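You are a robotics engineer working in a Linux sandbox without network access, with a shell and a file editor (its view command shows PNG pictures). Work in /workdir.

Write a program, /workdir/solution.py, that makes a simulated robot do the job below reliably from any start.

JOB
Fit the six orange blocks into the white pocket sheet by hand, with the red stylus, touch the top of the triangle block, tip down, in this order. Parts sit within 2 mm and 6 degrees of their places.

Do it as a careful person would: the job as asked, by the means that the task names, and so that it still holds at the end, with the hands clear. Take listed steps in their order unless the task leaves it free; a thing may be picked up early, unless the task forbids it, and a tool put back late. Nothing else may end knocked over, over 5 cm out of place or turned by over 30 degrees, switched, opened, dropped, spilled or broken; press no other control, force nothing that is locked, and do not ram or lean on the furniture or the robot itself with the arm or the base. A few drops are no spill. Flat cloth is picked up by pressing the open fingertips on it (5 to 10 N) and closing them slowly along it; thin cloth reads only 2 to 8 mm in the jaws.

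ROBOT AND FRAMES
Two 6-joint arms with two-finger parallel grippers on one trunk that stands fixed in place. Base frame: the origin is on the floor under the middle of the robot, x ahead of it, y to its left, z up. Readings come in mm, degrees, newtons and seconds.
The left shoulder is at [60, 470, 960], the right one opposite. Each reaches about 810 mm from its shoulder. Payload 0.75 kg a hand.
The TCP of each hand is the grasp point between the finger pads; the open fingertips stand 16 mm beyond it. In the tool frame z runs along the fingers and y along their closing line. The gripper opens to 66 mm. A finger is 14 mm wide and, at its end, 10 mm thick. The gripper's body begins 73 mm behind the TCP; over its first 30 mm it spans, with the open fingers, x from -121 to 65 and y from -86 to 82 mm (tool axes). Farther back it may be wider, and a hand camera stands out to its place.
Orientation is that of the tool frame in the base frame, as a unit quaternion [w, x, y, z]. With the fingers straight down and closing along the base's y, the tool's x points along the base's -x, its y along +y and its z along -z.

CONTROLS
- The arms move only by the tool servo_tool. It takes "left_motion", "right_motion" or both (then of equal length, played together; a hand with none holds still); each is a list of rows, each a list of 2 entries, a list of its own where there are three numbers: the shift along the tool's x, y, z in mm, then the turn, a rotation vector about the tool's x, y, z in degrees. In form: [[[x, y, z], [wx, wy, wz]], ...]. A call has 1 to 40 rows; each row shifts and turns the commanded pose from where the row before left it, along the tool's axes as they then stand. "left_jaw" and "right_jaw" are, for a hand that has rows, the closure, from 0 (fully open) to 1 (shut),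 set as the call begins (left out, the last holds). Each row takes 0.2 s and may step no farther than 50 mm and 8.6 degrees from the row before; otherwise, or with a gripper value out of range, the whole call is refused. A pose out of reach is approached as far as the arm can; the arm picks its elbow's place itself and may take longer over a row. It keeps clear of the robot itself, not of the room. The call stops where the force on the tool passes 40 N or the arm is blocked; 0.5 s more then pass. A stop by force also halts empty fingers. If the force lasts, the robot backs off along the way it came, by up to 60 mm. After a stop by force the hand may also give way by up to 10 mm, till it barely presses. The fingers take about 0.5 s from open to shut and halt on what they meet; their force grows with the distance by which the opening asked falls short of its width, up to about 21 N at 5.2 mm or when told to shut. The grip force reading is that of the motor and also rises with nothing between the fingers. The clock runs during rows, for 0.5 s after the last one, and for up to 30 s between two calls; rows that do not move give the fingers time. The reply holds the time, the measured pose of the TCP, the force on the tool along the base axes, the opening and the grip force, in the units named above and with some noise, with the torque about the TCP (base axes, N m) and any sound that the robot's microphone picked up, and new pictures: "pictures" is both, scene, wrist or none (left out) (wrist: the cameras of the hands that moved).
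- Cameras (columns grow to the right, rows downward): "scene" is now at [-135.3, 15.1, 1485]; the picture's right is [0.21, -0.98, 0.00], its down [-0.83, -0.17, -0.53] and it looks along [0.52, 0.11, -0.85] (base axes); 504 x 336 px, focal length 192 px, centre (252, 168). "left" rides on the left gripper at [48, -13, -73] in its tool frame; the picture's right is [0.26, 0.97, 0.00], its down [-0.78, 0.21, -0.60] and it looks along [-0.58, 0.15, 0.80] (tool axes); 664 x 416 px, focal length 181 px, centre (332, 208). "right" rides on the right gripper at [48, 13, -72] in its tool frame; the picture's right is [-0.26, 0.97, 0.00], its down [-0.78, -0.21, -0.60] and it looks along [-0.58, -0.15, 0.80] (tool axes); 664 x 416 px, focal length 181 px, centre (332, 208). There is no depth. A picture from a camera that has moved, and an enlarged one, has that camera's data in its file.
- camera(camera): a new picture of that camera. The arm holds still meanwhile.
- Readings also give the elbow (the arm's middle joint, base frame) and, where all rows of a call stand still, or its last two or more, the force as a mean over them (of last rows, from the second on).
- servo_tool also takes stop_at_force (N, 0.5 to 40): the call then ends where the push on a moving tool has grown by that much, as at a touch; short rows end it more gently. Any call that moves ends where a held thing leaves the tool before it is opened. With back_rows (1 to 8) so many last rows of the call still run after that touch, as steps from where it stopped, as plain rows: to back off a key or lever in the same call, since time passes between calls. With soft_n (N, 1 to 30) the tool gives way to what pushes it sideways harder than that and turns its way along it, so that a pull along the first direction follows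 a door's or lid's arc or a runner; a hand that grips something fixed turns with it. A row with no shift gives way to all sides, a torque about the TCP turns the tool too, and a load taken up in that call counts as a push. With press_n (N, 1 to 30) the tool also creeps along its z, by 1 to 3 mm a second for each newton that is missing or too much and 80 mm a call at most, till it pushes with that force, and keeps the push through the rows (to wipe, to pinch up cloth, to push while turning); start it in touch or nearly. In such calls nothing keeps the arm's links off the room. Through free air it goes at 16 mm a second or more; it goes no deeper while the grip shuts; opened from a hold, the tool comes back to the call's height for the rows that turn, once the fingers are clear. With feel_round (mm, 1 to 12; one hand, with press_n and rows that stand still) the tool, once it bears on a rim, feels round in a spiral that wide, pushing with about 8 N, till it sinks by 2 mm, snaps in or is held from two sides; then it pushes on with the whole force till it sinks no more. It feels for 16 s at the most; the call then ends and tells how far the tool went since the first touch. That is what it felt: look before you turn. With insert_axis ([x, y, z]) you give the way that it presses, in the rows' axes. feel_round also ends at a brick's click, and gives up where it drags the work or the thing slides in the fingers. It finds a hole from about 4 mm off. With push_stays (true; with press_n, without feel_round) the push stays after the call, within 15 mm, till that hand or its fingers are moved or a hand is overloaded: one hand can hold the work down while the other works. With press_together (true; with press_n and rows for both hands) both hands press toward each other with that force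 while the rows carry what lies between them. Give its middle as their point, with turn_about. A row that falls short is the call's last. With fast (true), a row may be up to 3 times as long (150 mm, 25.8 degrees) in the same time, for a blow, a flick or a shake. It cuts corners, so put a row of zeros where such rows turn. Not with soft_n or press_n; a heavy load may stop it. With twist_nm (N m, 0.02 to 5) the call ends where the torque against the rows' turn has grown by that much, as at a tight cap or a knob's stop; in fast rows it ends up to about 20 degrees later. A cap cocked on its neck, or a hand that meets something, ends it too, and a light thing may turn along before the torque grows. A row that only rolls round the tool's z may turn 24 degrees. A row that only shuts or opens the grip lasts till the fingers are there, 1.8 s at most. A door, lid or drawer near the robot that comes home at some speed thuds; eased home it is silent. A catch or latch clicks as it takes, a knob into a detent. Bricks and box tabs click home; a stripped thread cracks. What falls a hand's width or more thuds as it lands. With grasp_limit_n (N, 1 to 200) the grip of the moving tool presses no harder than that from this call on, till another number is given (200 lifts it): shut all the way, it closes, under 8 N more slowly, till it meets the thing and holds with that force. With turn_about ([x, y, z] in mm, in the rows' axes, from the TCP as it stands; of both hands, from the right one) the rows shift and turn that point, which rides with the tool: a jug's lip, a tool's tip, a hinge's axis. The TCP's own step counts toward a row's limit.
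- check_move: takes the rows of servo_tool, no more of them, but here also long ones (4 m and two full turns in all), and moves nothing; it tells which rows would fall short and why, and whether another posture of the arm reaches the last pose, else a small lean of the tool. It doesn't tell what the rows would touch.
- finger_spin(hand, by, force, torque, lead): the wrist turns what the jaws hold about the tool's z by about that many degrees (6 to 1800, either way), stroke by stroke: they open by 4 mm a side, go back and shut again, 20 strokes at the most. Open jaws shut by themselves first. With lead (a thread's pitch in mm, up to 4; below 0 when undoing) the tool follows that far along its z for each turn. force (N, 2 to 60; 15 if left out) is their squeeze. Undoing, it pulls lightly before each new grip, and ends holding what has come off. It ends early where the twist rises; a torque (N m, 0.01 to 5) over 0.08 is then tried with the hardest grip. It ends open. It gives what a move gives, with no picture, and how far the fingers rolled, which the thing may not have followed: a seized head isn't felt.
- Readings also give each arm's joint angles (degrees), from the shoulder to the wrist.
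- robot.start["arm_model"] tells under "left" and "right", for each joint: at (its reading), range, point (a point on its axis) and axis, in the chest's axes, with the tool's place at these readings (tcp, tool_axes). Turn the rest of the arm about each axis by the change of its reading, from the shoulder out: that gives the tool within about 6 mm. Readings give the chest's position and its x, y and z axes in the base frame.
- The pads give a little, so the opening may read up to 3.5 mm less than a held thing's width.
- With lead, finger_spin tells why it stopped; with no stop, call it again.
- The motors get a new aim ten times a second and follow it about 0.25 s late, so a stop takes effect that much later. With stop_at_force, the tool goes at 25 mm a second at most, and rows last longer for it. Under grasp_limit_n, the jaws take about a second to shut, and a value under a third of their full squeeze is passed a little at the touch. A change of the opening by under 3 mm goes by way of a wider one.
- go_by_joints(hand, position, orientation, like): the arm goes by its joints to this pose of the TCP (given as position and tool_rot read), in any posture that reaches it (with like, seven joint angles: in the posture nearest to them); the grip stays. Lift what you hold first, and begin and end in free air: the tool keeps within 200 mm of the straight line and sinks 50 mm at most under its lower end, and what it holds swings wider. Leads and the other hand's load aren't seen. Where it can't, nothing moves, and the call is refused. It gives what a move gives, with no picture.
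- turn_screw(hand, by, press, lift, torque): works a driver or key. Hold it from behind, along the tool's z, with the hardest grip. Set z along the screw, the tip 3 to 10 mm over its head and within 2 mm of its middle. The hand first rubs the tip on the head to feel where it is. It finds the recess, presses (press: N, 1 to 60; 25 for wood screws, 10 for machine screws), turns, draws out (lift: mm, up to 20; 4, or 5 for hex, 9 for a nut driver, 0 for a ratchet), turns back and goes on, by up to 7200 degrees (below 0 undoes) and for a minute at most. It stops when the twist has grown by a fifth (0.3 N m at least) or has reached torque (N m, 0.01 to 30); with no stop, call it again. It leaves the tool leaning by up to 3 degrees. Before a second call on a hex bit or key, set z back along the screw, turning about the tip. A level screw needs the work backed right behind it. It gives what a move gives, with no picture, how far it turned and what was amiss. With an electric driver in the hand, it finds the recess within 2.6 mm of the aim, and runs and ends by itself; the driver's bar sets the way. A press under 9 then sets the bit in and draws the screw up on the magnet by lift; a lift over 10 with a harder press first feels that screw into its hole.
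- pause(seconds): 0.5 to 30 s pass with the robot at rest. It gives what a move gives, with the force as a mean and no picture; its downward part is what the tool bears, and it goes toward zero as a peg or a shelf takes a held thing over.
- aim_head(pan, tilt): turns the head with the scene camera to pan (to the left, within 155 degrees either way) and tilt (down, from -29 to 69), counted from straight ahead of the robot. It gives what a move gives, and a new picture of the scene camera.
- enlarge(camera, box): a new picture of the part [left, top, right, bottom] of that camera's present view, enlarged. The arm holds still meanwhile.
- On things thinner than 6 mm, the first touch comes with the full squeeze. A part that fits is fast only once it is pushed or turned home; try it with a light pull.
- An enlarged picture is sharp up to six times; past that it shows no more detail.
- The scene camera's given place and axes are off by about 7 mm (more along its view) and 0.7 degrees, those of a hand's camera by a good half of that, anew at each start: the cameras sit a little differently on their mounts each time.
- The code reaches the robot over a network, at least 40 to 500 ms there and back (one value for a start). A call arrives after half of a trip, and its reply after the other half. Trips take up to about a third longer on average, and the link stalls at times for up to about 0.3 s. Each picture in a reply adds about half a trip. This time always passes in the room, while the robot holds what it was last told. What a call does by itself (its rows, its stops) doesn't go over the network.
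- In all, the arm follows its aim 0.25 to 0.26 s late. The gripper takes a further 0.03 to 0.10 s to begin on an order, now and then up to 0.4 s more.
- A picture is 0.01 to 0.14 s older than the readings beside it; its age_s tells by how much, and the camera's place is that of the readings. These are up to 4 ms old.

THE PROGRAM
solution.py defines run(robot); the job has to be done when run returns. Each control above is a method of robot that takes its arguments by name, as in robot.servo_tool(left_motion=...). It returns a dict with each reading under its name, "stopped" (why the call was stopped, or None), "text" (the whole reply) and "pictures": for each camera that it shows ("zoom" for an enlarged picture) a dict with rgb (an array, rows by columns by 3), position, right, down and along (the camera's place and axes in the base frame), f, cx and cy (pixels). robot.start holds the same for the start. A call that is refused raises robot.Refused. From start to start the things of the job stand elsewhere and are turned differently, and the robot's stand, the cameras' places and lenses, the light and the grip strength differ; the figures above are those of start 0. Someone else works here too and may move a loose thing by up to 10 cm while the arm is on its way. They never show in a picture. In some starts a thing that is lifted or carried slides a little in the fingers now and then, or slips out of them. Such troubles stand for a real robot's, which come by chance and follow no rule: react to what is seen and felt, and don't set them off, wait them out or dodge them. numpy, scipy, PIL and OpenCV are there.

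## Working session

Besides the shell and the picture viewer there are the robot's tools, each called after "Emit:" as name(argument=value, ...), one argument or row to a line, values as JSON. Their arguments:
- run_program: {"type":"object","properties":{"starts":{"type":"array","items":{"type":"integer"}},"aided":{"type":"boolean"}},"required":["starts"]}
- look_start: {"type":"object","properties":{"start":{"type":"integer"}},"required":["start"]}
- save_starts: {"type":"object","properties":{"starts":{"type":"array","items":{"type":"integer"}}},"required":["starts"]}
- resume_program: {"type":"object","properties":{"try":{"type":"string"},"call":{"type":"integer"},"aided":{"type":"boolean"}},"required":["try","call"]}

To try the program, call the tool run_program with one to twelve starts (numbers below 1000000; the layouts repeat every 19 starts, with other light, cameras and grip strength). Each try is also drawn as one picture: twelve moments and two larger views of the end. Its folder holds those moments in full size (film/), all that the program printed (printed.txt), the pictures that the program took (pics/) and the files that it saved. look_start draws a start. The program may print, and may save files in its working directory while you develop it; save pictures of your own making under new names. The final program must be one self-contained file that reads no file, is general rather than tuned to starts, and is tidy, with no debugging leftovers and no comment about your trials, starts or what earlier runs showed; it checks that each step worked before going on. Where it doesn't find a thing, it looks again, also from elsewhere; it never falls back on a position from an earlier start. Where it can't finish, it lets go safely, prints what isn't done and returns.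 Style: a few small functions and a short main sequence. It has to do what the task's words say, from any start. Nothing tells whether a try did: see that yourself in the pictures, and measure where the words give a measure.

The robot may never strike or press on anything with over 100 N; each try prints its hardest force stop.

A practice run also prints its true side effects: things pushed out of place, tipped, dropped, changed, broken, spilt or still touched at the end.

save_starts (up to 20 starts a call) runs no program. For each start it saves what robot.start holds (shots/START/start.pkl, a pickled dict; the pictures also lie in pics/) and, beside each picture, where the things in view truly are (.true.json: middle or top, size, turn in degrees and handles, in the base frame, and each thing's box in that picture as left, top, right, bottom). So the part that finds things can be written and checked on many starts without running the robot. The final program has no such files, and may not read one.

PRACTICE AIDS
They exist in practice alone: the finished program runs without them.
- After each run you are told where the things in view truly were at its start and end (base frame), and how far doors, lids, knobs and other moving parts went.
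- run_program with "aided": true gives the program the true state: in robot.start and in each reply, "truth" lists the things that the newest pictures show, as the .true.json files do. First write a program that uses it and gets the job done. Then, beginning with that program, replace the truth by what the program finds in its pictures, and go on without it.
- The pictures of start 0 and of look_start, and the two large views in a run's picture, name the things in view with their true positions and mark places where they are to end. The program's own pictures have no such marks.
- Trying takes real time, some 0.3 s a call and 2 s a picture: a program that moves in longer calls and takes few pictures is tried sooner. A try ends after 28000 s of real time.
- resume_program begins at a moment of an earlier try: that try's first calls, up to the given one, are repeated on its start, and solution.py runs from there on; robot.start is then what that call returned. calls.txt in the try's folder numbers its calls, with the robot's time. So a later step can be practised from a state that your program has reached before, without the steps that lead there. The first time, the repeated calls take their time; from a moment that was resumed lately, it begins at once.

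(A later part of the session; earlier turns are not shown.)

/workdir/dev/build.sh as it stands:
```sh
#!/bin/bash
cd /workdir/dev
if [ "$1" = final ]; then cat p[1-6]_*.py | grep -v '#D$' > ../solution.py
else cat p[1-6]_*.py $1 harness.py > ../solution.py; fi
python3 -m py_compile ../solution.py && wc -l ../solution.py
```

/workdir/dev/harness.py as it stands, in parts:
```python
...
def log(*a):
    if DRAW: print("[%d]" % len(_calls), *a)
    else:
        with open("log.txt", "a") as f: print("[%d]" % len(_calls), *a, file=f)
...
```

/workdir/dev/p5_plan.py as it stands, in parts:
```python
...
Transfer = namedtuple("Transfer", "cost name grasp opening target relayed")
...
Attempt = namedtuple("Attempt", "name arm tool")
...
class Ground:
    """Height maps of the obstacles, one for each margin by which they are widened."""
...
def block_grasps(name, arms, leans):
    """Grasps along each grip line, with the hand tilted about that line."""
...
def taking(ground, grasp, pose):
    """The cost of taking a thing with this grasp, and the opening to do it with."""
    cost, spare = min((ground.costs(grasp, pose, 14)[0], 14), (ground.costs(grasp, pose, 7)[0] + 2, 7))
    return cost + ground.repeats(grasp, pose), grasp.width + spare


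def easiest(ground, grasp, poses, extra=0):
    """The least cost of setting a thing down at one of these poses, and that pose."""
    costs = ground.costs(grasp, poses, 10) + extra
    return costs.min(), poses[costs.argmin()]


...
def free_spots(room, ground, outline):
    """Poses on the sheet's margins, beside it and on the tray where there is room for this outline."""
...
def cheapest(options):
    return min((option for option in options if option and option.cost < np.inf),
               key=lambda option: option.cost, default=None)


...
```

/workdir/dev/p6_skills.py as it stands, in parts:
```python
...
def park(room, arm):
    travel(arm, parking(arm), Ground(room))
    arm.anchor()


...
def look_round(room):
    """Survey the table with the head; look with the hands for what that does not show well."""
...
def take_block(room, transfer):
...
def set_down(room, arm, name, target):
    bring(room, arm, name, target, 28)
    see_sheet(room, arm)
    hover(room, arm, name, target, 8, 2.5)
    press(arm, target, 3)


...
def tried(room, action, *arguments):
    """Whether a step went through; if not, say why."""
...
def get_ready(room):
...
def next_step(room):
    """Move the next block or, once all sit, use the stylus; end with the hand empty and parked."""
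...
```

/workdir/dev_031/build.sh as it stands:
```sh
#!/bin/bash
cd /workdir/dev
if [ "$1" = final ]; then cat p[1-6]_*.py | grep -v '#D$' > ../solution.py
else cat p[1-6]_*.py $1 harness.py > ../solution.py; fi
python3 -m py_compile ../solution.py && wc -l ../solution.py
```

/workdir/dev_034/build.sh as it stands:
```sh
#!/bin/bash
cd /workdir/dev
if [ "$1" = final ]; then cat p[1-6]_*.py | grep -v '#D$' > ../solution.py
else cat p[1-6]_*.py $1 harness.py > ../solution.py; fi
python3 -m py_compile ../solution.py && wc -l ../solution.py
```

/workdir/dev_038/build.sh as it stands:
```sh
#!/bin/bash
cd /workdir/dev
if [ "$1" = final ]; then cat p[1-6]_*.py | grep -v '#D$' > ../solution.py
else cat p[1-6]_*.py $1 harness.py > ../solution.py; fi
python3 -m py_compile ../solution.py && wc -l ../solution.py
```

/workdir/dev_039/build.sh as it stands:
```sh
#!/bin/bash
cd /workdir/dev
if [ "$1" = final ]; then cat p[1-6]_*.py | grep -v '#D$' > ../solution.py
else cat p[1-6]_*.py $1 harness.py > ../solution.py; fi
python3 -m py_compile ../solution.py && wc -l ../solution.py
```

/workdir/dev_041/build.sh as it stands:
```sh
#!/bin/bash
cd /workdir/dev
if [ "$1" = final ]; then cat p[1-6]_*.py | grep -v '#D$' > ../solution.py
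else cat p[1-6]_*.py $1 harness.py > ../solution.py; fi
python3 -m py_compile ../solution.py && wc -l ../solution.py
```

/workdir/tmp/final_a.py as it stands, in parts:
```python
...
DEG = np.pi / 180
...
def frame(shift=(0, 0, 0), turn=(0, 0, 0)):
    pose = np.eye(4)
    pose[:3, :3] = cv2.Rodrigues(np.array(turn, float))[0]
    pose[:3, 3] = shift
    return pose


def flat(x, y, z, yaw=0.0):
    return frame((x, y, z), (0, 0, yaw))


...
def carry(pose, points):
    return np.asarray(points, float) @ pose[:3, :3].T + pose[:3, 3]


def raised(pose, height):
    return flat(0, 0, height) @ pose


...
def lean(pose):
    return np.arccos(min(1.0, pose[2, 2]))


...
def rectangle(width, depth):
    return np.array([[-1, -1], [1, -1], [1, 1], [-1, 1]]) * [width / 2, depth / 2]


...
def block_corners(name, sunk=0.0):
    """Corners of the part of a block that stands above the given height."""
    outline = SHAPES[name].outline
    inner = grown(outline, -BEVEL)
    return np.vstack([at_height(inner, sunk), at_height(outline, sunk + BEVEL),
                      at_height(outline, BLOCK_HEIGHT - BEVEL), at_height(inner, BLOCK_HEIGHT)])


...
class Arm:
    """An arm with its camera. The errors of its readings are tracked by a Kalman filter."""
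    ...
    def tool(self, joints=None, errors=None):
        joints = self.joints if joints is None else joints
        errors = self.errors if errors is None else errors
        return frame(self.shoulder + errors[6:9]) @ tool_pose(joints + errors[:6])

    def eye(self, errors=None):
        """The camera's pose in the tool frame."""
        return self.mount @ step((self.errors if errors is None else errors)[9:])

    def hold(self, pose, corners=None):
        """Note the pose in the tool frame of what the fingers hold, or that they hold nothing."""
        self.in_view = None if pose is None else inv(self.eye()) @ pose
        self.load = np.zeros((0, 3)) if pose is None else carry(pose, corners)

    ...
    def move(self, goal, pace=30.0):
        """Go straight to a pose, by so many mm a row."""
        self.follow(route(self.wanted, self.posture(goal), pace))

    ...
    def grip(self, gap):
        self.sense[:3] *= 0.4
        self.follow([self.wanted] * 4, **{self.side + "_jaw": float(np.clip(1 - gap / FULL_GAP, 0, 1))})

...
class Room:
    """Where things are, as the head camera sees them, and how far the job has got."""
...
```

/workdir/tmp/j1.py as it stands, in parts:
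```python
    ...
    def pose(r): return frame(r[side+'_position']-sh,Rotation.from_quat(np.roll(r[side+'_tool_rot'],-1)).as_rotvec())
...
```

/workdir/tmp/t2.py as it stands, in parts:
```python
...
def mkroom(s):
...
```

Emit:
resume_program(
  try="042_start93",
  call=353,
)

```text
start 93: the program ran to its end; ended at 813 s after 167 calls; force stops 0; side effects: none; picture: runs/045_start93/film.png
truly, at the start (base frame, mm): square block middle [515.0, -95.0, 763.0], turned -84.0 degrees; triangle block middle [496.0, -256.0, 759.0], turned -47.0 degrees; semicircle block middle [380.0, -83.0, 759.0], turned -88.0 degrees; pentagon block middle [517.0, -31.0, 763.0], turned -95.0 degrees; diamond block middle [466.0, -99.0, 763.0], turned -96.0 degrees; trapezoid block middle [624.0, -142.0, 759.0], turned -146.0 degrees; red stylus middle [599.0, -76.0, 808.0], turned -94.0 degrees; pocket sheet middle [505.0, 145.0, 756.0], turned -90.0 degrees; block tray middle [480.0, -95.0, 754.0], turned -90.0 degrees; stylus stand middle [599.0, -77.0, 772.0], turned -94.0 degrees; carrying handle middle [669.0, 115.0, 789.0], turned to -0.0 degrees (shut 0.0, open 90.0); right latch lever middle [671.0, -45.0, 822.0], turned to -0.0 degrees (shut 0.0, open 110.0); right latch loop middle [671.0, -45.0, 809.0], turned to 0.0 degrees (shut 0.0, open 170.0); left latch lever middle [671.0, 275.0, 822.0], turned to -0.0 degrees (shut 0.0, open 110.0); left latch loop middle [671.0, 275.0, 809.0], turned to 0.0 degrees (shut 0.0, open 170.0); power switch middle [673.0, -123.0, 805.0], turned to 12.0 degrees (shut -12.0, open 12.0)
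truly, at the end (base frame, mm): square block middle [474.0, 211.0, 765.0], turned 147.0 degrees; triangle block middle [551.0, 144.0, 765.0], turned -66.0 degrees; semicircle block middle [547.0, 71.0, 765.0], turned -128.0 degrees; pentagon block middle [476.0, 72.0, 765.0], turned -70.0 degrees; diamond block middle [544.0, 212.0, 765.0], turned -38.0 degrees; trapezoid block middle [473.0, 141.0, 765.0], turned -62.0 degrees; red stylus middle [598.0, -76.0, 808.0], turned -91.0 degrees
truly, parts that move: carrying handle turns from 0 (shut) to 90 (open) degrees: -0 at the start, -0 to -0 on the way, -0 at the end; right latch lever turns from 0 (shut) to 110 (open) degrees: -0 at the start, -0 to -0 on the way, -0 at the end; right latch loop turns from 0 (shut) to 170 (open) degrees: 0 at the start, 0 to 0 on the way, 0 at the end; left latch lever turns from 0 (shut) to 110 (open) degrees: -0 at the start, -0 to -0 on the way, -0 at the end; left latch loop turns from 0 (shut) to 170 (open) degrees: 0 at the start, 0 to 0 on the way, 0 at the end; power switch turns from -12 (shut) to 12 (open) degrees: 12 at the start, 12 to 12 on the way, 12 at the end; stop button rim turns from 0 (shut) to 50 (open) degrees: -0 at the start, -0 to -0 on the way, -0 at the end; emergency stop button slides from 0 (shut) to 4 (open) mm: -0 at the start, -0 to -0 on the way, -0 at the end
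Done.
real time 228 s, calls 163, pictures 64
```

```bash
cd /workdir; grep -v settle runs/045_start93/log.txt | cut -c1-170 | head -80; ls runs | tail -3
```

```text
[6] sheet share 0.94
[6]   sits? square found 1.00 dent -1.37 bulge 2.51
[6]   sits? diamond found 1.00 dent -0.76 bulge 0.60
[6]   sits? trapezoid found 1.00 dent -0.48 bulge 0.11
[6]   sits? pentagon found 1.00 dent -0.84 bulge 0.39
[6]   sits? triangle found 1.00 dent -0.73 bulge 0.23
[6]   tray 1.34 [494.91 -91.3  745.43]
[8]   semicircle 0.89 [410.56 -99.23 743.9 ] yaw -74.4 lean 0.1  next 0.24
[8]   square 0.82 [469.41 213.44 756.04] yaw 57.2 lean 13.7  next 0.28
[9]   stylus 0.60 [614.09 -73.47 752.69] [-0. -0.  1.]
[9]   stylus 0.99 [598.26 -71.98 752.93] [-0.  0.  1.]
[9] survey: sheet [508.6  147.31 757.43] -89.91 seated ['diamond', 'pentagon', 'trapezoid', 'triangle'] loose ['semicircle', 'square']
[12]   calib left share 0.79 [0.79 0.79] [-0. -0. -0.] [-0. -0.  0.]
[13]   calib left share 1.00 [0.18 0.28 1.  ] [-3.41  0.27 -1.1 ] [-4.42 -0.55  3.17]
[15]   calib left share 0.82 [0.82 0.82] [-0.01  0.05 -0.  ] [ 0.01  0.07 -0.01]
[16]   calib left share 1.00 [1. 1. 1.] [ 0.16 -0.34 -0.53] [ 0.1  -0.01 -0.03]
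[18] errors [ 0.47 -0.37  0.06 -3.1  -2.61 -1.46] [-8.05  8.49 -7.28  3.74 -1.46 -1.91] [-0.35  0.22  0.23]
[21]   calib right share 0.92 [0.92 0.92] [0. 0. 0.] [ 0.  0. -0.]
[22]   calib right share 1.00 [1. 1. 1.] [ 1.51  1.36 -6.83] [-0.83  0.    0.1 ]
[24]   calib right share 0.94 [0.94 0.94] [0.01 0.01 0.  ] [0.   0.03 0.02]
[25]   calib right share 1.00 [1. 1. 1.] [-0.06  0.2   0.69] [0.14 0.26 0.08]
[27] errors [-0.05  0.31 -0.13 -0.13  0.61 -0.2 ] [ 1.72  3.38 -3.42  2.94  4.19 -2.42] [-0.39 -0.16  0.08]
[29] sheet share 0.94
[29]   sits? square found 1.00 dent -1.33 bulge 2.54
[29]   sits? diamond found 1.00 dent -0.76 bulge 0.58
[29]   sits? trapezoid found 1.00 dent -0.45 bulge 0.13
[29]   sits? pentagon found 1.00 dent -0.85 bulge 0.42
[29]   sits? triangle found 1.00 dent -0.72 bulge 0.26
[29]   tray 1.34 [494.91 -91.41 745.43]
[31]   semicircle 0.89 [410.52 -99.21 743.97] yaw -74.4 lean 0.1  next 0.26
[31]   square 0.83 [469.65 213.53 755.77] yaw 57.5 lean 13.7  next 0.29
[32]   stylus 1.00 [598.49 -72.04 752.75] [-0.  0.  1.]
[32] survey: sheet [508.6  147.31 757.43] -89.91 seated ['diamond', 'pentagon', 'trapezoid', 'triangle'] loose ['semicircle', 'square']
[32]   from [469.65 213.53 755.77] [0. 0. 1.] [-0.  0. 25.]
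[32] PLAN square left cost 0.0 tilt 0 [472.49 217.25 751.43] 
[35]   see square 0.96 [ 2.94  0.54 -2.14] [-0.3  10.72  0.02]
[37]   see square 0.89 [-0.57 -0.66  0.44] [0.02 0.07 0.19]
[39]   sunk [-2.44  0.98  1.08]
[40]   gripped gap 32.9 of 34.0 [-0.65  0.96  0.26]
[41]   held square 0.71 gap 32.9 [ 0.44 -0.57 -0.27  0.01 -0.1  -0.7 ]
[44]   calib left share 1.00 [1. 1. 1.] [-0.52  1.31  0.  ] [-0.29  0.01 -0.19]
[45]   held square 0.94 gap 32.9 [ 0.28  0.28  0.09  1.69 -1.48  0.34]
[47]   calib left share 0.99 [0.99 0.99 0.99] [ 0.04  0.48 -0.2 ] [ 0.07 -0.   -0.06]
[48]   held square 0.90 gap 32.9 [-0.03  0.02  0.03  0.03  0.02  0.11]
[51]   pressed 2.5 [ 0.39 -1.88  4.29 -0.51  0.12 -0.04]
[53]   calib left share 1.00 [1. 1. 1.] [-0.58  0.46  0.33] [-0.    0.01  0.1 ]
[54]   held square 0.91 gap 32.9 [-0.    0.03  0.02  0.04  0.04 -0.  ]
[57]   pressed 2.5 [ 0.79 -1.05  4.6   0.08 -0.01  0.02]
[59]   calib left share 1.00 [1. 1. 1.] [-0.01 -0.08  0.1 ] [ 0.   -0.01  0.02]
[60]   held square 0.91 gap 32.9 [ 0.   -0.01  0.08  0.03  0.02  0.08]
[66]   pressed 2.5 [ 0.   -0.07  0.13 -0.07  0.16  0.16]
[72] sheet share 0.97
[72]   sits? square found 1.00 dent -0.27 bulge 0.30
[72]   sits? diamond found 1.00 dent -0.76 bulge 0.62
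[72]   sits? trapezoid found 1.00 dent -0.45 bulge 0.17
[72]   sits? pentagon found 1.00 dent -0.77 bulge 0.44
[72]   sits? triangle found 1.00 dent -0.79 bulge 0.28
[72]   tray 1.34 [494.95 -91.32 745.43]
[73]   semicircle 0.89 [410.55 -99.22 743.91] yaw -74.4 lean 0.1  next 0
[74]   stylus 1.00 [598.3  -72.03 752.9 ] [-0.  0.  1.]
[74] survey: sheet [508.8  145.37 757.43] -89.62 seated ['diamond', 'pentagon', 'square', 'trapezoid', 'triangle'] loose ['semicircle']
[74]   from [410.55 -99.22 743.91] [0. 0. 1.] [ 0.21 -7.35 20.5 ]
[74] PLAN semicircle right cost 25.8 tilt 0 [455.25 -60.19 749.43] relay
[77]   see semicircle 1.00 [-1.58  1.09 -0.5 ] [ 0.12  0.   -0.25]
[79]   see semicircle 0.89 [-0.02 -0.22  0.35] [ 0.18 -0.05 -0.06]
[81]   sunk [-1.06 -0.25  0.81]
[82]   gripped gap 42.3 of 43.6 [-1.86 -0.95  0.83]
[83]   held semicircle 0.98 gap 42.3 [ 0.75 -1.24  0.41  0.01  0.01 -0.09]
[86]   calib right share 1.00 [1. 1. 1.] [0.54 0.05 0.21] [-0.17 -0.1   0.02]
[87]   held semicircle 0.93 gap 42.3 [-0.05 -0.08  0.   -0.01  0.03  0.06]
[89]   pressed 3 [-0.42  0.41 -1.16 -0.08  0.06 -0.11]
[95] sheet share 0.96
[95]   sits? square found 1.00 dent -0.23 bulge 0.33
[95]   sits? diamond found 1.00 dent -0.76 bulge 0.64
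[95]   sits? trapezoid found 1.00 dent -0.44 bulge 0.18
[95]   sits? pentagon found 1.00 dent -0.72 bulge 0.47
[95]   sits? triangle found 1.00 dent -0.78 bulge 0.30
[95]   tray 1.45 [494.88 -91.37 745.43]
[96]   semicircle 0.90 [456.39 -60.23 748.67] yaw -69.1 lean 0.0  next 0
[97]   stylus 0.97 [598.39 -72.03 752.78] [-0.  0.  1.]
042_start94
043_start93
045_start93
```

View /workdir/runs/045_start93/film.png

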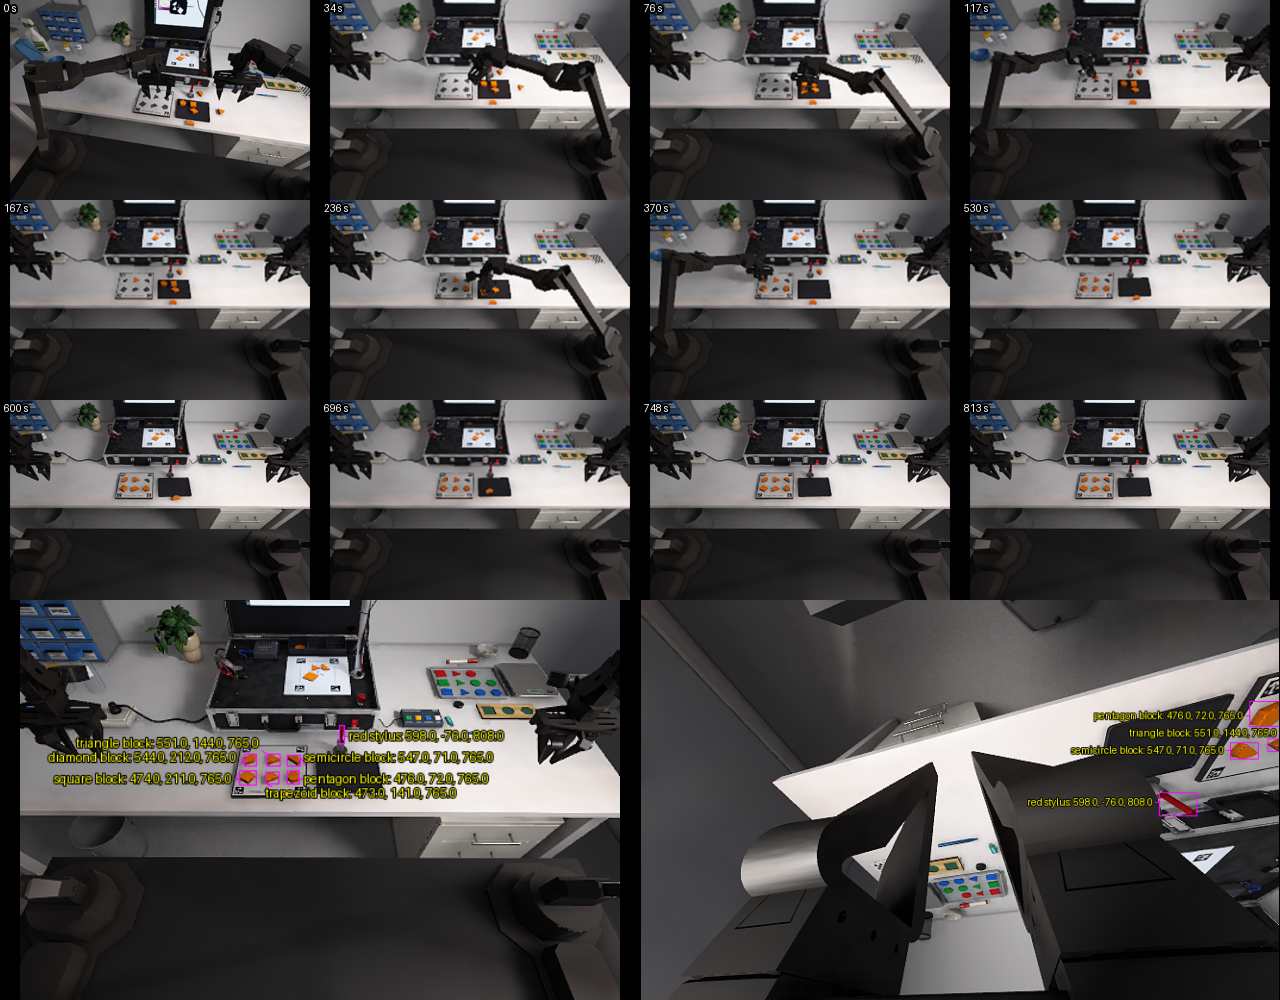

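```bash
cd /workdir; cat > dev/t_tip2.py <<'E'

# practice only: stand the semicircle and the pentagon on a side, to try the recovery
_rng = np.random.default_rng(3)
def _stand_up(room, name):
    ground, options = Ground(room, name), []
    spots = free_spots(room, ground, rectangle(56, 56))
    if not len(spots): return False
    extra = np.repeat(_rng.uniform(0, 8, len(spots) // 6 + 1), 6)[:len(spots)]
    for grasp in block_grasps(name, room.arms, [(-32, 0, 0), (-24, 0, 0), (-16, 0, 0), (-8, 0, 0)]):
        if name == "semicircle" and grasp.width < 30: continue
        cost, opening = taking(ground, grasp, room.loose[name])
        if cost == np.inf: continue
        y = grasp.pose[:3, 1]
        for end, up in itertools.product((64, 58), (2, 5, 8)):
            turn = frame(turn=-(end * DEG - np.arcsin(grasp.pose[2, 0] * -1)) * y)
            turn = raised(turn, up - carry(turn, block_corners(name))[:, 2].min())
            if name == "semicircle" and turn[2, 1] < 0.5: continue
            rest, target = easiest(ground, grasp, spots @ turn, extra)
            if 76 * DEG < lean(turn) < 98 * DEG: options.append(Transfer(cost + rest + up / 2 + abs(lean(turn) / DEG - 90) / 2, name, grasp, opening, target, True))
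    t = cheapest(options)
    if t is None: return False
    if __name__ == "offline": return t
    arm = t.grasp.arm
    log("STAND UP", name, arm.side, lean(t.target) / DEG, t.target[:3, 3])
    room.attempts.append(Attempt(name, arm, np.eye(4)))
    def go():
        take_block(room, t); set_down(room, arm, name, t.target)
        arm.grip(t.grasp.width + 12); arm.hold(None); arm.move(arm.tool() @ flat(0, 0, -45), 5)
    tried(room, go); tried(room, let_go, arm, t.grasp); room.loose[name] = t.target; park(room, arm)
    return True
def _truth(room):
    for t in room.robot.truth or []:
        if t["name"].split()[0] in ("semicircle", "pentagon"): log("TRUTH", t["name"], np.round(t["centre"]), t["foot_top_z"])
def run(robot):
    room = Room(robot, [Arm(robot, side) for side in ("left", "right")])
    try:
        get_ready(room); look_round(room)
        for name in ("semicircle", "pentagon", "semicircle", "semicircle", "pentagon", "semicircle"):
            if name not in room.loose or not _stand_up(room, name): log("CANNOT STAND", name); continue
            look_round(room); _truth(room)
            for _ in range(3):
                if not room.tipped: break
                next_step(room); look_round(room); _truth(room)
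    except Trouble as t: print("Stopped:", t)
E
dev/build.sh t_tip2.py; cd tmp; cat > k18.py <<'E'
from t2 import *
S.__name__='offline'
for s in map(int,sys.argv[1:]):
    room=mkroom(s)
    out=[]
    for n in ('semicircle','pentagon'):
        t=S._stand_up(room,n)
        out.append((n,t and (t.grasp.arm.side,round(t.cost),round(lean(t.target)/DEG),t.target[:3,3].round().tolist())))
    print(s,out,flush=True)
E
python3 k18.py $(seq 0 18)
```

```text
1590 ../solution.py
0 [('semicircle', False), ('pentagon', ('left', 8, 88, [377.0, 230.0, 784.0]))]
1 [('semicircle', False), ('pentagon', ('left', 9, 88, [533.0, 230.0, 784.0]))]
2 [('semicircle', False), ('pentagon', ('right', 11, 82, [533.0, 60.0, 784.0]))]
3 [('semicircle', False), ('pentagon', ('left', 9, 88, [483.0, 180.0, 784.0]))]
4 [('semicircle', False), ('pentagon', ('left', 10, 88, [277.0, 130.0, 784.0]))]
5 [('semicircle', ('left', 28, 90, [377.0, 180.0, 781.0])), ('pentagon', ('right', 8, 88, [377.0, 180.0, 784.0]))]
6 [('semicircle', False), ('pentagon', ('right', 11, 88, [377.0, 180.0, 784.0]))]
7 [('semicircle', ('left', 30, 90, [483.0, 230.0, 781.0])), ('pentagon', ('left', 8, 88, [327.0, 160.0, 784.0]))]
8 [('semicircle', False), ('pentagon', ('left', 11, 82, [383.0, 280.0, 784.0]))]
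9 [('semicircle', ('left', 25, 90, [377.0, 180.0, 781.0])), ('pentagon', ('right', 11, 88, [377.0, 180.0, 784.0]))]
10 [('semicircle', ('left', 25, 90, [433.0, 180.0, 781.0])), ('pentagon', ('left', 10, 88, [433.0, 180.0, 784.0]))]
11 [('semicircle', False), ('pentagon', ('right', 11, 88, [377.0, 180.0, 784.0]))]
12 [('semicircle', ('right', 24, 90, [377.0, 160.0, 781.0])), ('pentagon', ('left', 8, 88, [377.0, 230.0, 784.0]))]
13 [('semicircle', ('left', 28, 90, [277.0, 180.0, 781.0])), ('pentagon', ('left', 8, 88, [277.0, 180.0, 784.0]))]
14 [('semicircle', False), ('pentagon', ('right', 13, 80, [377.0, 80.0, 784.0]))]
15 [('semicircle', ('left', 27, 82, [377.0, 160.0, 780.0])), ('pentagon', ('left', 8, 88, [533.0, 230.0, 784.0]))]
16 [('semicircle', False), ('pentagon', ('left', 8, 88, [277.0, 230.0, 784.0]))]
17 [('semicircle', ('right', 26, 90, [427.0, 110.0, 781.0])), ('pentagon', ('right', 10, 88, [427.0, 180.0, 784.0]))]
18 [('semicircle', False), ('pentagon', ('right', 8, 88, [427.0, 60.0, 784.0]))]
```

Emit:
run_program(
  starts=[5,10,12,17],
  aided=true,
)

```text
start 5: the program ran to its end; ended at 606 s after 334 calls; force stops 0; side effects: none; picture: runs/046_start5/film.png
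truly, at the start (base frame, mm): square block middle [446.0, -95.0, 763.0], turned -88.0 degrees; triangle block middle [515.0, -235.0, 759.0], turned 89.0 degrees; semicircle block middle [364.0, -11.0, 763.0], turned -73.0 degrees; pentagon block middle [452.0, -32.0, 763.0], turned -99.0 degrees; diamond block middle [376.0, -91.0, 763.0], turned -10.0 degrees; trapezoid block middle [562.0, -142.0, 759.0], turned 172.0 degrees; red stylus middle [575.0, -42.0, 808.0], turned -89.0 degrees; block tray middle [411.0, -93.0, 754.0], turned -94.0 degrees; pocket sheet middle [455.0, 145.0, 756.0], turned -90.0 degrees; power switch middle [623.0, -123.0, 805.0], turned to 12.0 degrees (shut -12.0, open 12.0); right latch lever middle [621.0, -45.0, 822.0], turned to -0.0 degrees (shut 0.0, open 110.0); stylus stand middle [575.0, -42.0, 772.0], turned -89.0 degrees; carrying handle middle [619.0, 115.0, 789.0], turned to -0.0 degrees (shut 0.0, open 90.0); stop button rim middle [689.0, -146.0, 854.0], turned to -0.0 degrees (shut 0.0, open 50.0); emergency stop button middle [689.0, -146.0, 854.0], slid to -0.0 (shut 0.0, open 4.0)
truly, at the end (base frame, mm): square block middle [445.0, -94.0, 763.0], turned -88.0 degrees; triangle block middle [515.0, -235.0, 759.0], turned 89.0 degrees; semicircle block middle [532.0, 191.0, 773.0], turned -161.0 degrees; pentagon block middle [422.0, 76.0, 765.0], turned -142.0 degrees; diamond block middle [375.0, -90.0, 763.0], turned -10.0 degrees; trapezoid block middle [562.0, -142.0, 759.0], turned 172.0 degrees; red stylus middle [575.0, -42.0, 808.0], turned -89.0 degrees; left latch lever middle [621.0, 275.0, 822.0], turned to -0.0 degrees (shut 0.0, open 110.0); touch pointer middle [635.0, -575.0, 755.0], turned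 -90.0 degrees; pocket sheet middle [457.0, 148.0, 756.0], turned -90.0 degrees
truly, parts that move: power switch turns from -12 (shut) to 12 (open) degrees: 12 at the start, 12 to 12 on the way, 12 at the end; right latch lever turns from 0 (shut) to 110 (open) degrees: -0 at the start, -0 to -0 on the way, -0 at the end; carrying handle turns from 0 (shut) to 90 (open) degrees: -0 at the start, -0 to -0 on the way, -0 at the end; stop button rim turns from 0 (shut) to 50 (open) degrees: -0 at the start, -0 to -0 on the way, -0 at the end; emergency stop button slides from 0 (shut) to 4 (open) mm: -0 at the start, -0 to -0 on the way, -0 at the end; left latch lever turns from 0 (shut) to 110 (open) degrees: -0 at the start, -0 to -0 on the way, -0 at the end; right latch loop turns from 0 (shut) to 170 (open) degrees: 0 at the start, 0 to 0 on the way, 0 at the end; left latch loop turns from 0 (shut) to 170 (open) degrees: 0 at the start, 0 to 0 on the way, 0 at the end
Trouble: the semicircle block is not where it was seen
Trouble: the semicircle block is not where it was seen
Trouble: the semicircle block is not where it was seen
real time 536 s, calls 334, pictures 143

start 10: the program ran to its end; ended at 395 s after 208 calls; force stops 0; side effects: none; picture: runs/046_start10/film.png
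truly, at the start (base frame, mm): square block middle [343.0, -83.0, 763.0], turned -82.0 degrees; triangle block middle [266.0, -272.0, 759.0], turned 46.0 degrees; semicircle block middle [272.0, -22.0, 763.0], turned -76.0 degrees; pentagon block middle [342.0, -19.0, 763.0], turned -93.0 degrees; diamond block middle [253.0, -137.0, 763.0], turned 79.0 degrees; trapezoid block middle [432.0, -195.0, 759.0], turned 128.0 degrees; red stylus middle [478.0, -82.0, 808.0], turned -93.0 degrees; stop button rim middle [589.0, -146.0, 854.0], turned to -0.0 degrees (shut 0.0, open 50.0); power switch middle [523.0, -123.0, 805.0], turned to 12.0 degrees (shut -12.0, open 12.0); pocket sheet middle [355.0, 145.0, 756.0], turned -90.0 degrees; capture key middle [586.0, -319.0, 776.0], slid to -0.0 (shut 0.0, open 3.0); carrying handle middle [519.0, 115.0, 789.0], turned to -0.0 degrees (shut 0.0, open 90.0); teach key middle [586.0, -353.0, 776.0], slid to -0.0 (shut 0.0, open 3.0); keypad cord middle [582.0, -250.0, 760.0]; right latch lever middle [521.0, -45.0, 822.0], turned to -0.0 degrees (shut 0.0, open 110.0); calibrate key middle [586.0, -387.0, 776.0], slid to -0.0 (shut 0.0, open 3.0)
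truly, at the end (base frame, mm): square block middle [319.0, 215.0, 765.0], turned -123.0 degrees; triangle block middle [266.0, -272.0, 759.0], turned 46.0 degrees; semicircle block middle [399.0, 332.0, 761.0], turned 130.0 degrees; pentagon block middle [321.0, 75.0, 765.0], turned -70.0 degrees; diamond block middle [253.0, -137.0, 763.0], turned 79.0 degrees; trapezoid block middle [432.0, -195.0, 759.0], turned 128.0 degrees; red stylus middle [478.0, -82.0, 808.0], turned -93.0 degrees; left latch lever middle [521.0, 275.0, 822.0], turned to -0.0 degrees (shut 0.0, open 110.0); touch pointer middle [535.0, -575.0, 755.0], turned -90.0 degrees; save key middle [586.0, -421.0, 776.0], slid to -0.0 (shut 0.0, open 3.0); calibrate key middle [586.0, -387.0, 776.0], slid to -0.0 (shut 0.0, open 3.0); teach key middle [586.0, -353.0, 776.0], slid to -0.0 (shut 0.0, open 3.0); memory stick middle [594.0, -473.0, 754.0], turned -82.0 degrees; capture key middle [586.0, -319.0, 776.0], slid to -0.0 (shut 0.0, open 3.0); vision keypad middle [600.0, -370.0, 762.0], turned -90.0 degrees; pocket sheet middle [355.0, 144.0, 756.0], turned -90.0 degrees
truly, parts that move: stop button rim turns from 0 (shut) to 50 (open) degrees: -0 at the start, -0 to -0 on the way, -0 at the end; power switch turns from -12 (shut) to 12 (open) degrees: 12 at the start, 12 to 12 on the way, 12 at the end; capture key slides from 0 (shut) to 3 (open) mm: -0 at the start, -0 to -0 on the way, -0 at the end; carrying handle turns from 0 (shut) to 90 (open) degrees: -0 at the start, -0 to -0 on the way, -0 at the end; teach key slides from 0 (shut) to 3 (open) mm: -0 at the start, -0 to -0 on the way, -0 at the end; right latch lever turns from 0 (shut) to 110 (open) degrees: -0 at the start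, -0 to -0 on the way, -0 at the end; calibrate key slides from 0 (shut) to 3 (open) mm: -0 at the start, -0 to -0 on the way, -0 at the end; right latch loop turns from 0 (shut) to 170 (open) degrees: 0 at the start, 0 to 0 on the way, 0 at the end
Trouble: the semicircle block is not where it was seen
Trouble: the semicircle block is not where it was seen
Trouble: the semicircle block is not where it was seen
Trouble: the semicircle block is not where it was seen
real time 358 s, calls 208, pictures 98

start 12: the program ran to its end; ended at 1072 s after 626 calls; force stops 0; side effects: none; picture: runs/046_start12/film.png
truly, at the start (base frame, mm): square block middle [465.0, -45.0, 763.0], turned -84.0 degrees; triangle block middle [325.0, -140.0, 759.0], turned 9.0 degrees; semicircle block middle [412.0, 12.0, 763.0], turned 83.0 degrees; pentagon block middle [467.0, 19.0, 763.0], turned -95.0 degrees; diamond block middle [333.0, -26.0, 759.0], turned 38.0 degrees; trapezoid block middle [463.0, -165.0, 759.0], turned 39.0 degrees; red stylus middle [562.0, 12.0, 808.0], turned -96.0 degrees; block tray middle [430.0, -45.0, 754.0], turned -90.0 degrees; stylus stand middle [562.0, 12.0, 772.0], turned -96.0 degrees; power switch middle [623.0, -73.0, 805.0], turned to 12.0 degrees (shut -12.0, open 12.0); right latch lever middle [621.0, 5.0, 822.0], turned to -0.0 degrees (shut 0.0, open 110.0); right latch loop middle [621.0, 5.0, 809.0], turned to 0.0 degrees (shut 0.0, open 170.0); stop button rim middle [689.0, -96.0, 854.0], turned to -0.0 degrees (shut 0.0, open 50.0); emergency stop button middle [689.0, -96.0, 854.0], slid to -0.0 (shut 0.0, open 4.0); pocket sheet middle [455.0, 195.0, 756.0], turned -90.0 degrees; keypad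 cord middle [682.0, -200.0, 760.0]
truly, at the end (base frame, mm): square block middle [465.0, -45.0, 763.0], turned -84.0 degrees; triangle block middle [325.0, -140.0, 759.0], turned 9.0 degrees; semicircle block middle [490.0, 375.0, 759.0], turned 111.0 degrees; pentagon block middle [421.0, 126.0, 765.0], turned -70.0 degrees; diamond block middle [491.0, 265.0, 765.0], turned -39.0 degrees; trapezoid block middle [463.0, -165.0, 759.0], turned 39.0 degrees; red stylus middle [562.0, 12.0, 808.0], turned -96.0 degrees; left latch lever middle [621.0, 325.0, 822.0], turned to -0.0 degrees (shut 0.0, open 110.0); pocket sheet middle [455.0, 195.0, 756.0], turned -90.0 degrees; touch pointer middle [635.0, -525.0, 755.0], turned -90.0 degrees
truly, parts that move: power switch turns from -12 (shut) to 12 (open) degrees: 12 at the start, 12 to 12 on the way, 12 at the end; right latch lever turns from 0 (shut) to 110 (open) degrees: -0 at the start, -0 to -0 on the way, -0 at the end; right latch loop turns from 0 (shut) to 170 (open) degrees: 0 at the start, 0 to 0 on the way, 0 at the end; stop button rim turns from 0 (shut) to 50 (open) degrees: -0 at the start, -0 to -0 on the way, -0 at the end; emergency stop button slides from 0 (shut) to 4 (open) mm: -0 at the start, -0 to -0 on the way, -0 at the end; left latch lever turns from 0 (shut) to 110 (open) degrees: -0 at the start, -0 to -0 on the way, -0 at the end; carrying handle turns from 0 (shut) to 90 (open) degrees: -0 at the start, -0 to -0 on the way, -0 at the end; left latch loop turns from 0 (shut) to 170 (open) degrees: 0 at the start, 0 to 0 on the way, 0 at the end
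Trouble: the left arm fell short: stopped in row 14 (left hand): the held thing left the tool; the commanded pose is now the measured one
Trouble: the left arm fell short: out of reach
real time 967 s, calls 626, pictures 251

start 17: the program ran to its end; ended at 748 s after 407 calls; force stops 0; side effects: none; picture: runs/046_start17/film.png
truly, at the start (base frame, mm): square block middle [515.0, -95.0, 763.0], turned -84.0 degrees; triangle block middle [496.0, -256.0, 759.0], turned -47.0 degrees; semicircle block middle [380.0, -83.0, 759.0], turned -88.0 degrees; pentagon block middle [517.0, -31.0, 763.0], turned -95.0 degrees; diamond block middle [466.0, -99.0, 763.0], turned -96.0 degrees; trapezoid block middle [624.0, -142.0, 759.0], turned -146.0 degrees; red stylus middle [598.0, -77.0, 808.0], turned -94.0 degrees; block tray middle [480.0, -95.0, 754.0], turned -90.0 degrees; pocket sheet middle [505.0, 145.0, 756.0], turned -90.0 degrees; stylus stand middle [599.0, -77.0, 772.0], turned -94.0 degrees; power switch middle [673.0, -123.0, 805.0], turned to 12.0 degrees (shut -12.0, open 12.0); right latch lever middle [671.0, -45.0, 822.0], turned to -0.0 degrees (shut 0.0, open 110.0)
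truly, at the end (base frame, mm): square block middle [515.0, -95.0, 763.0], turned -84.0 degrees; triangle block middle [496.0, -256.0, 759.0], turned -47.0 degrees; semicircle block middle [547.0, 299.0, 761.0], turned 30.0 degrees; pentagon block middle [471.0, 76.0, 765.0], turned -70.0 degrees; diamond block middle [466.0, -99.0, 763.0], turned -96.0 degrees; trapezoid block middle [624.0, -142.0, 759.0], turned -146.0 degrees; red stylus middle [598.0, -77.0, 808.0], turned -94.0 degrees
truly, parts that move: power switch turns from -12 (shut) to 12 (open) degrees: 12 at the start, 12 to 12 on the way, 12 at the end; right latch lever turns from 0 (shut) to 110 (open) degrees: -0 at the start, -0 to -0 on the way, -0 at the end; right latch loop turns from 0 (shut) to 170 (open) degrees: 0 at the start, 0 to 0 on the way, 0 at the end; left latch lever turns from 0 (shut) to 110 (open) degrees: -0 at the start, -0 to -0 on the way, -0 at the end; carrying handle turns from 0 (shut) to 90 (open) degrees: -0 at the start, -0 to -0 on the way, -0 at the end; stop button rim turns from 0 (shut) to 50 (open) degrees: -0 at the start, -0 to -0 on the way, -0 at the end; left latch loop turns from 0 (shut) to 170 (open) degrees: 0 at the start, 0 to 0 on the way, 0 at the end; emergency stop button slides from 0 (shut) to 4 (open) mm: -0 at the start, -0 to -0 on the way, -0 at the end
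Trouble: the right arm does not reach there
Trouble: the semicircle is not in the fingers
Trouble: the fingers did not close as planned
Trouble: the semicircle block is not where it was seen
real time 644 s, calls 407, pictures 161
```

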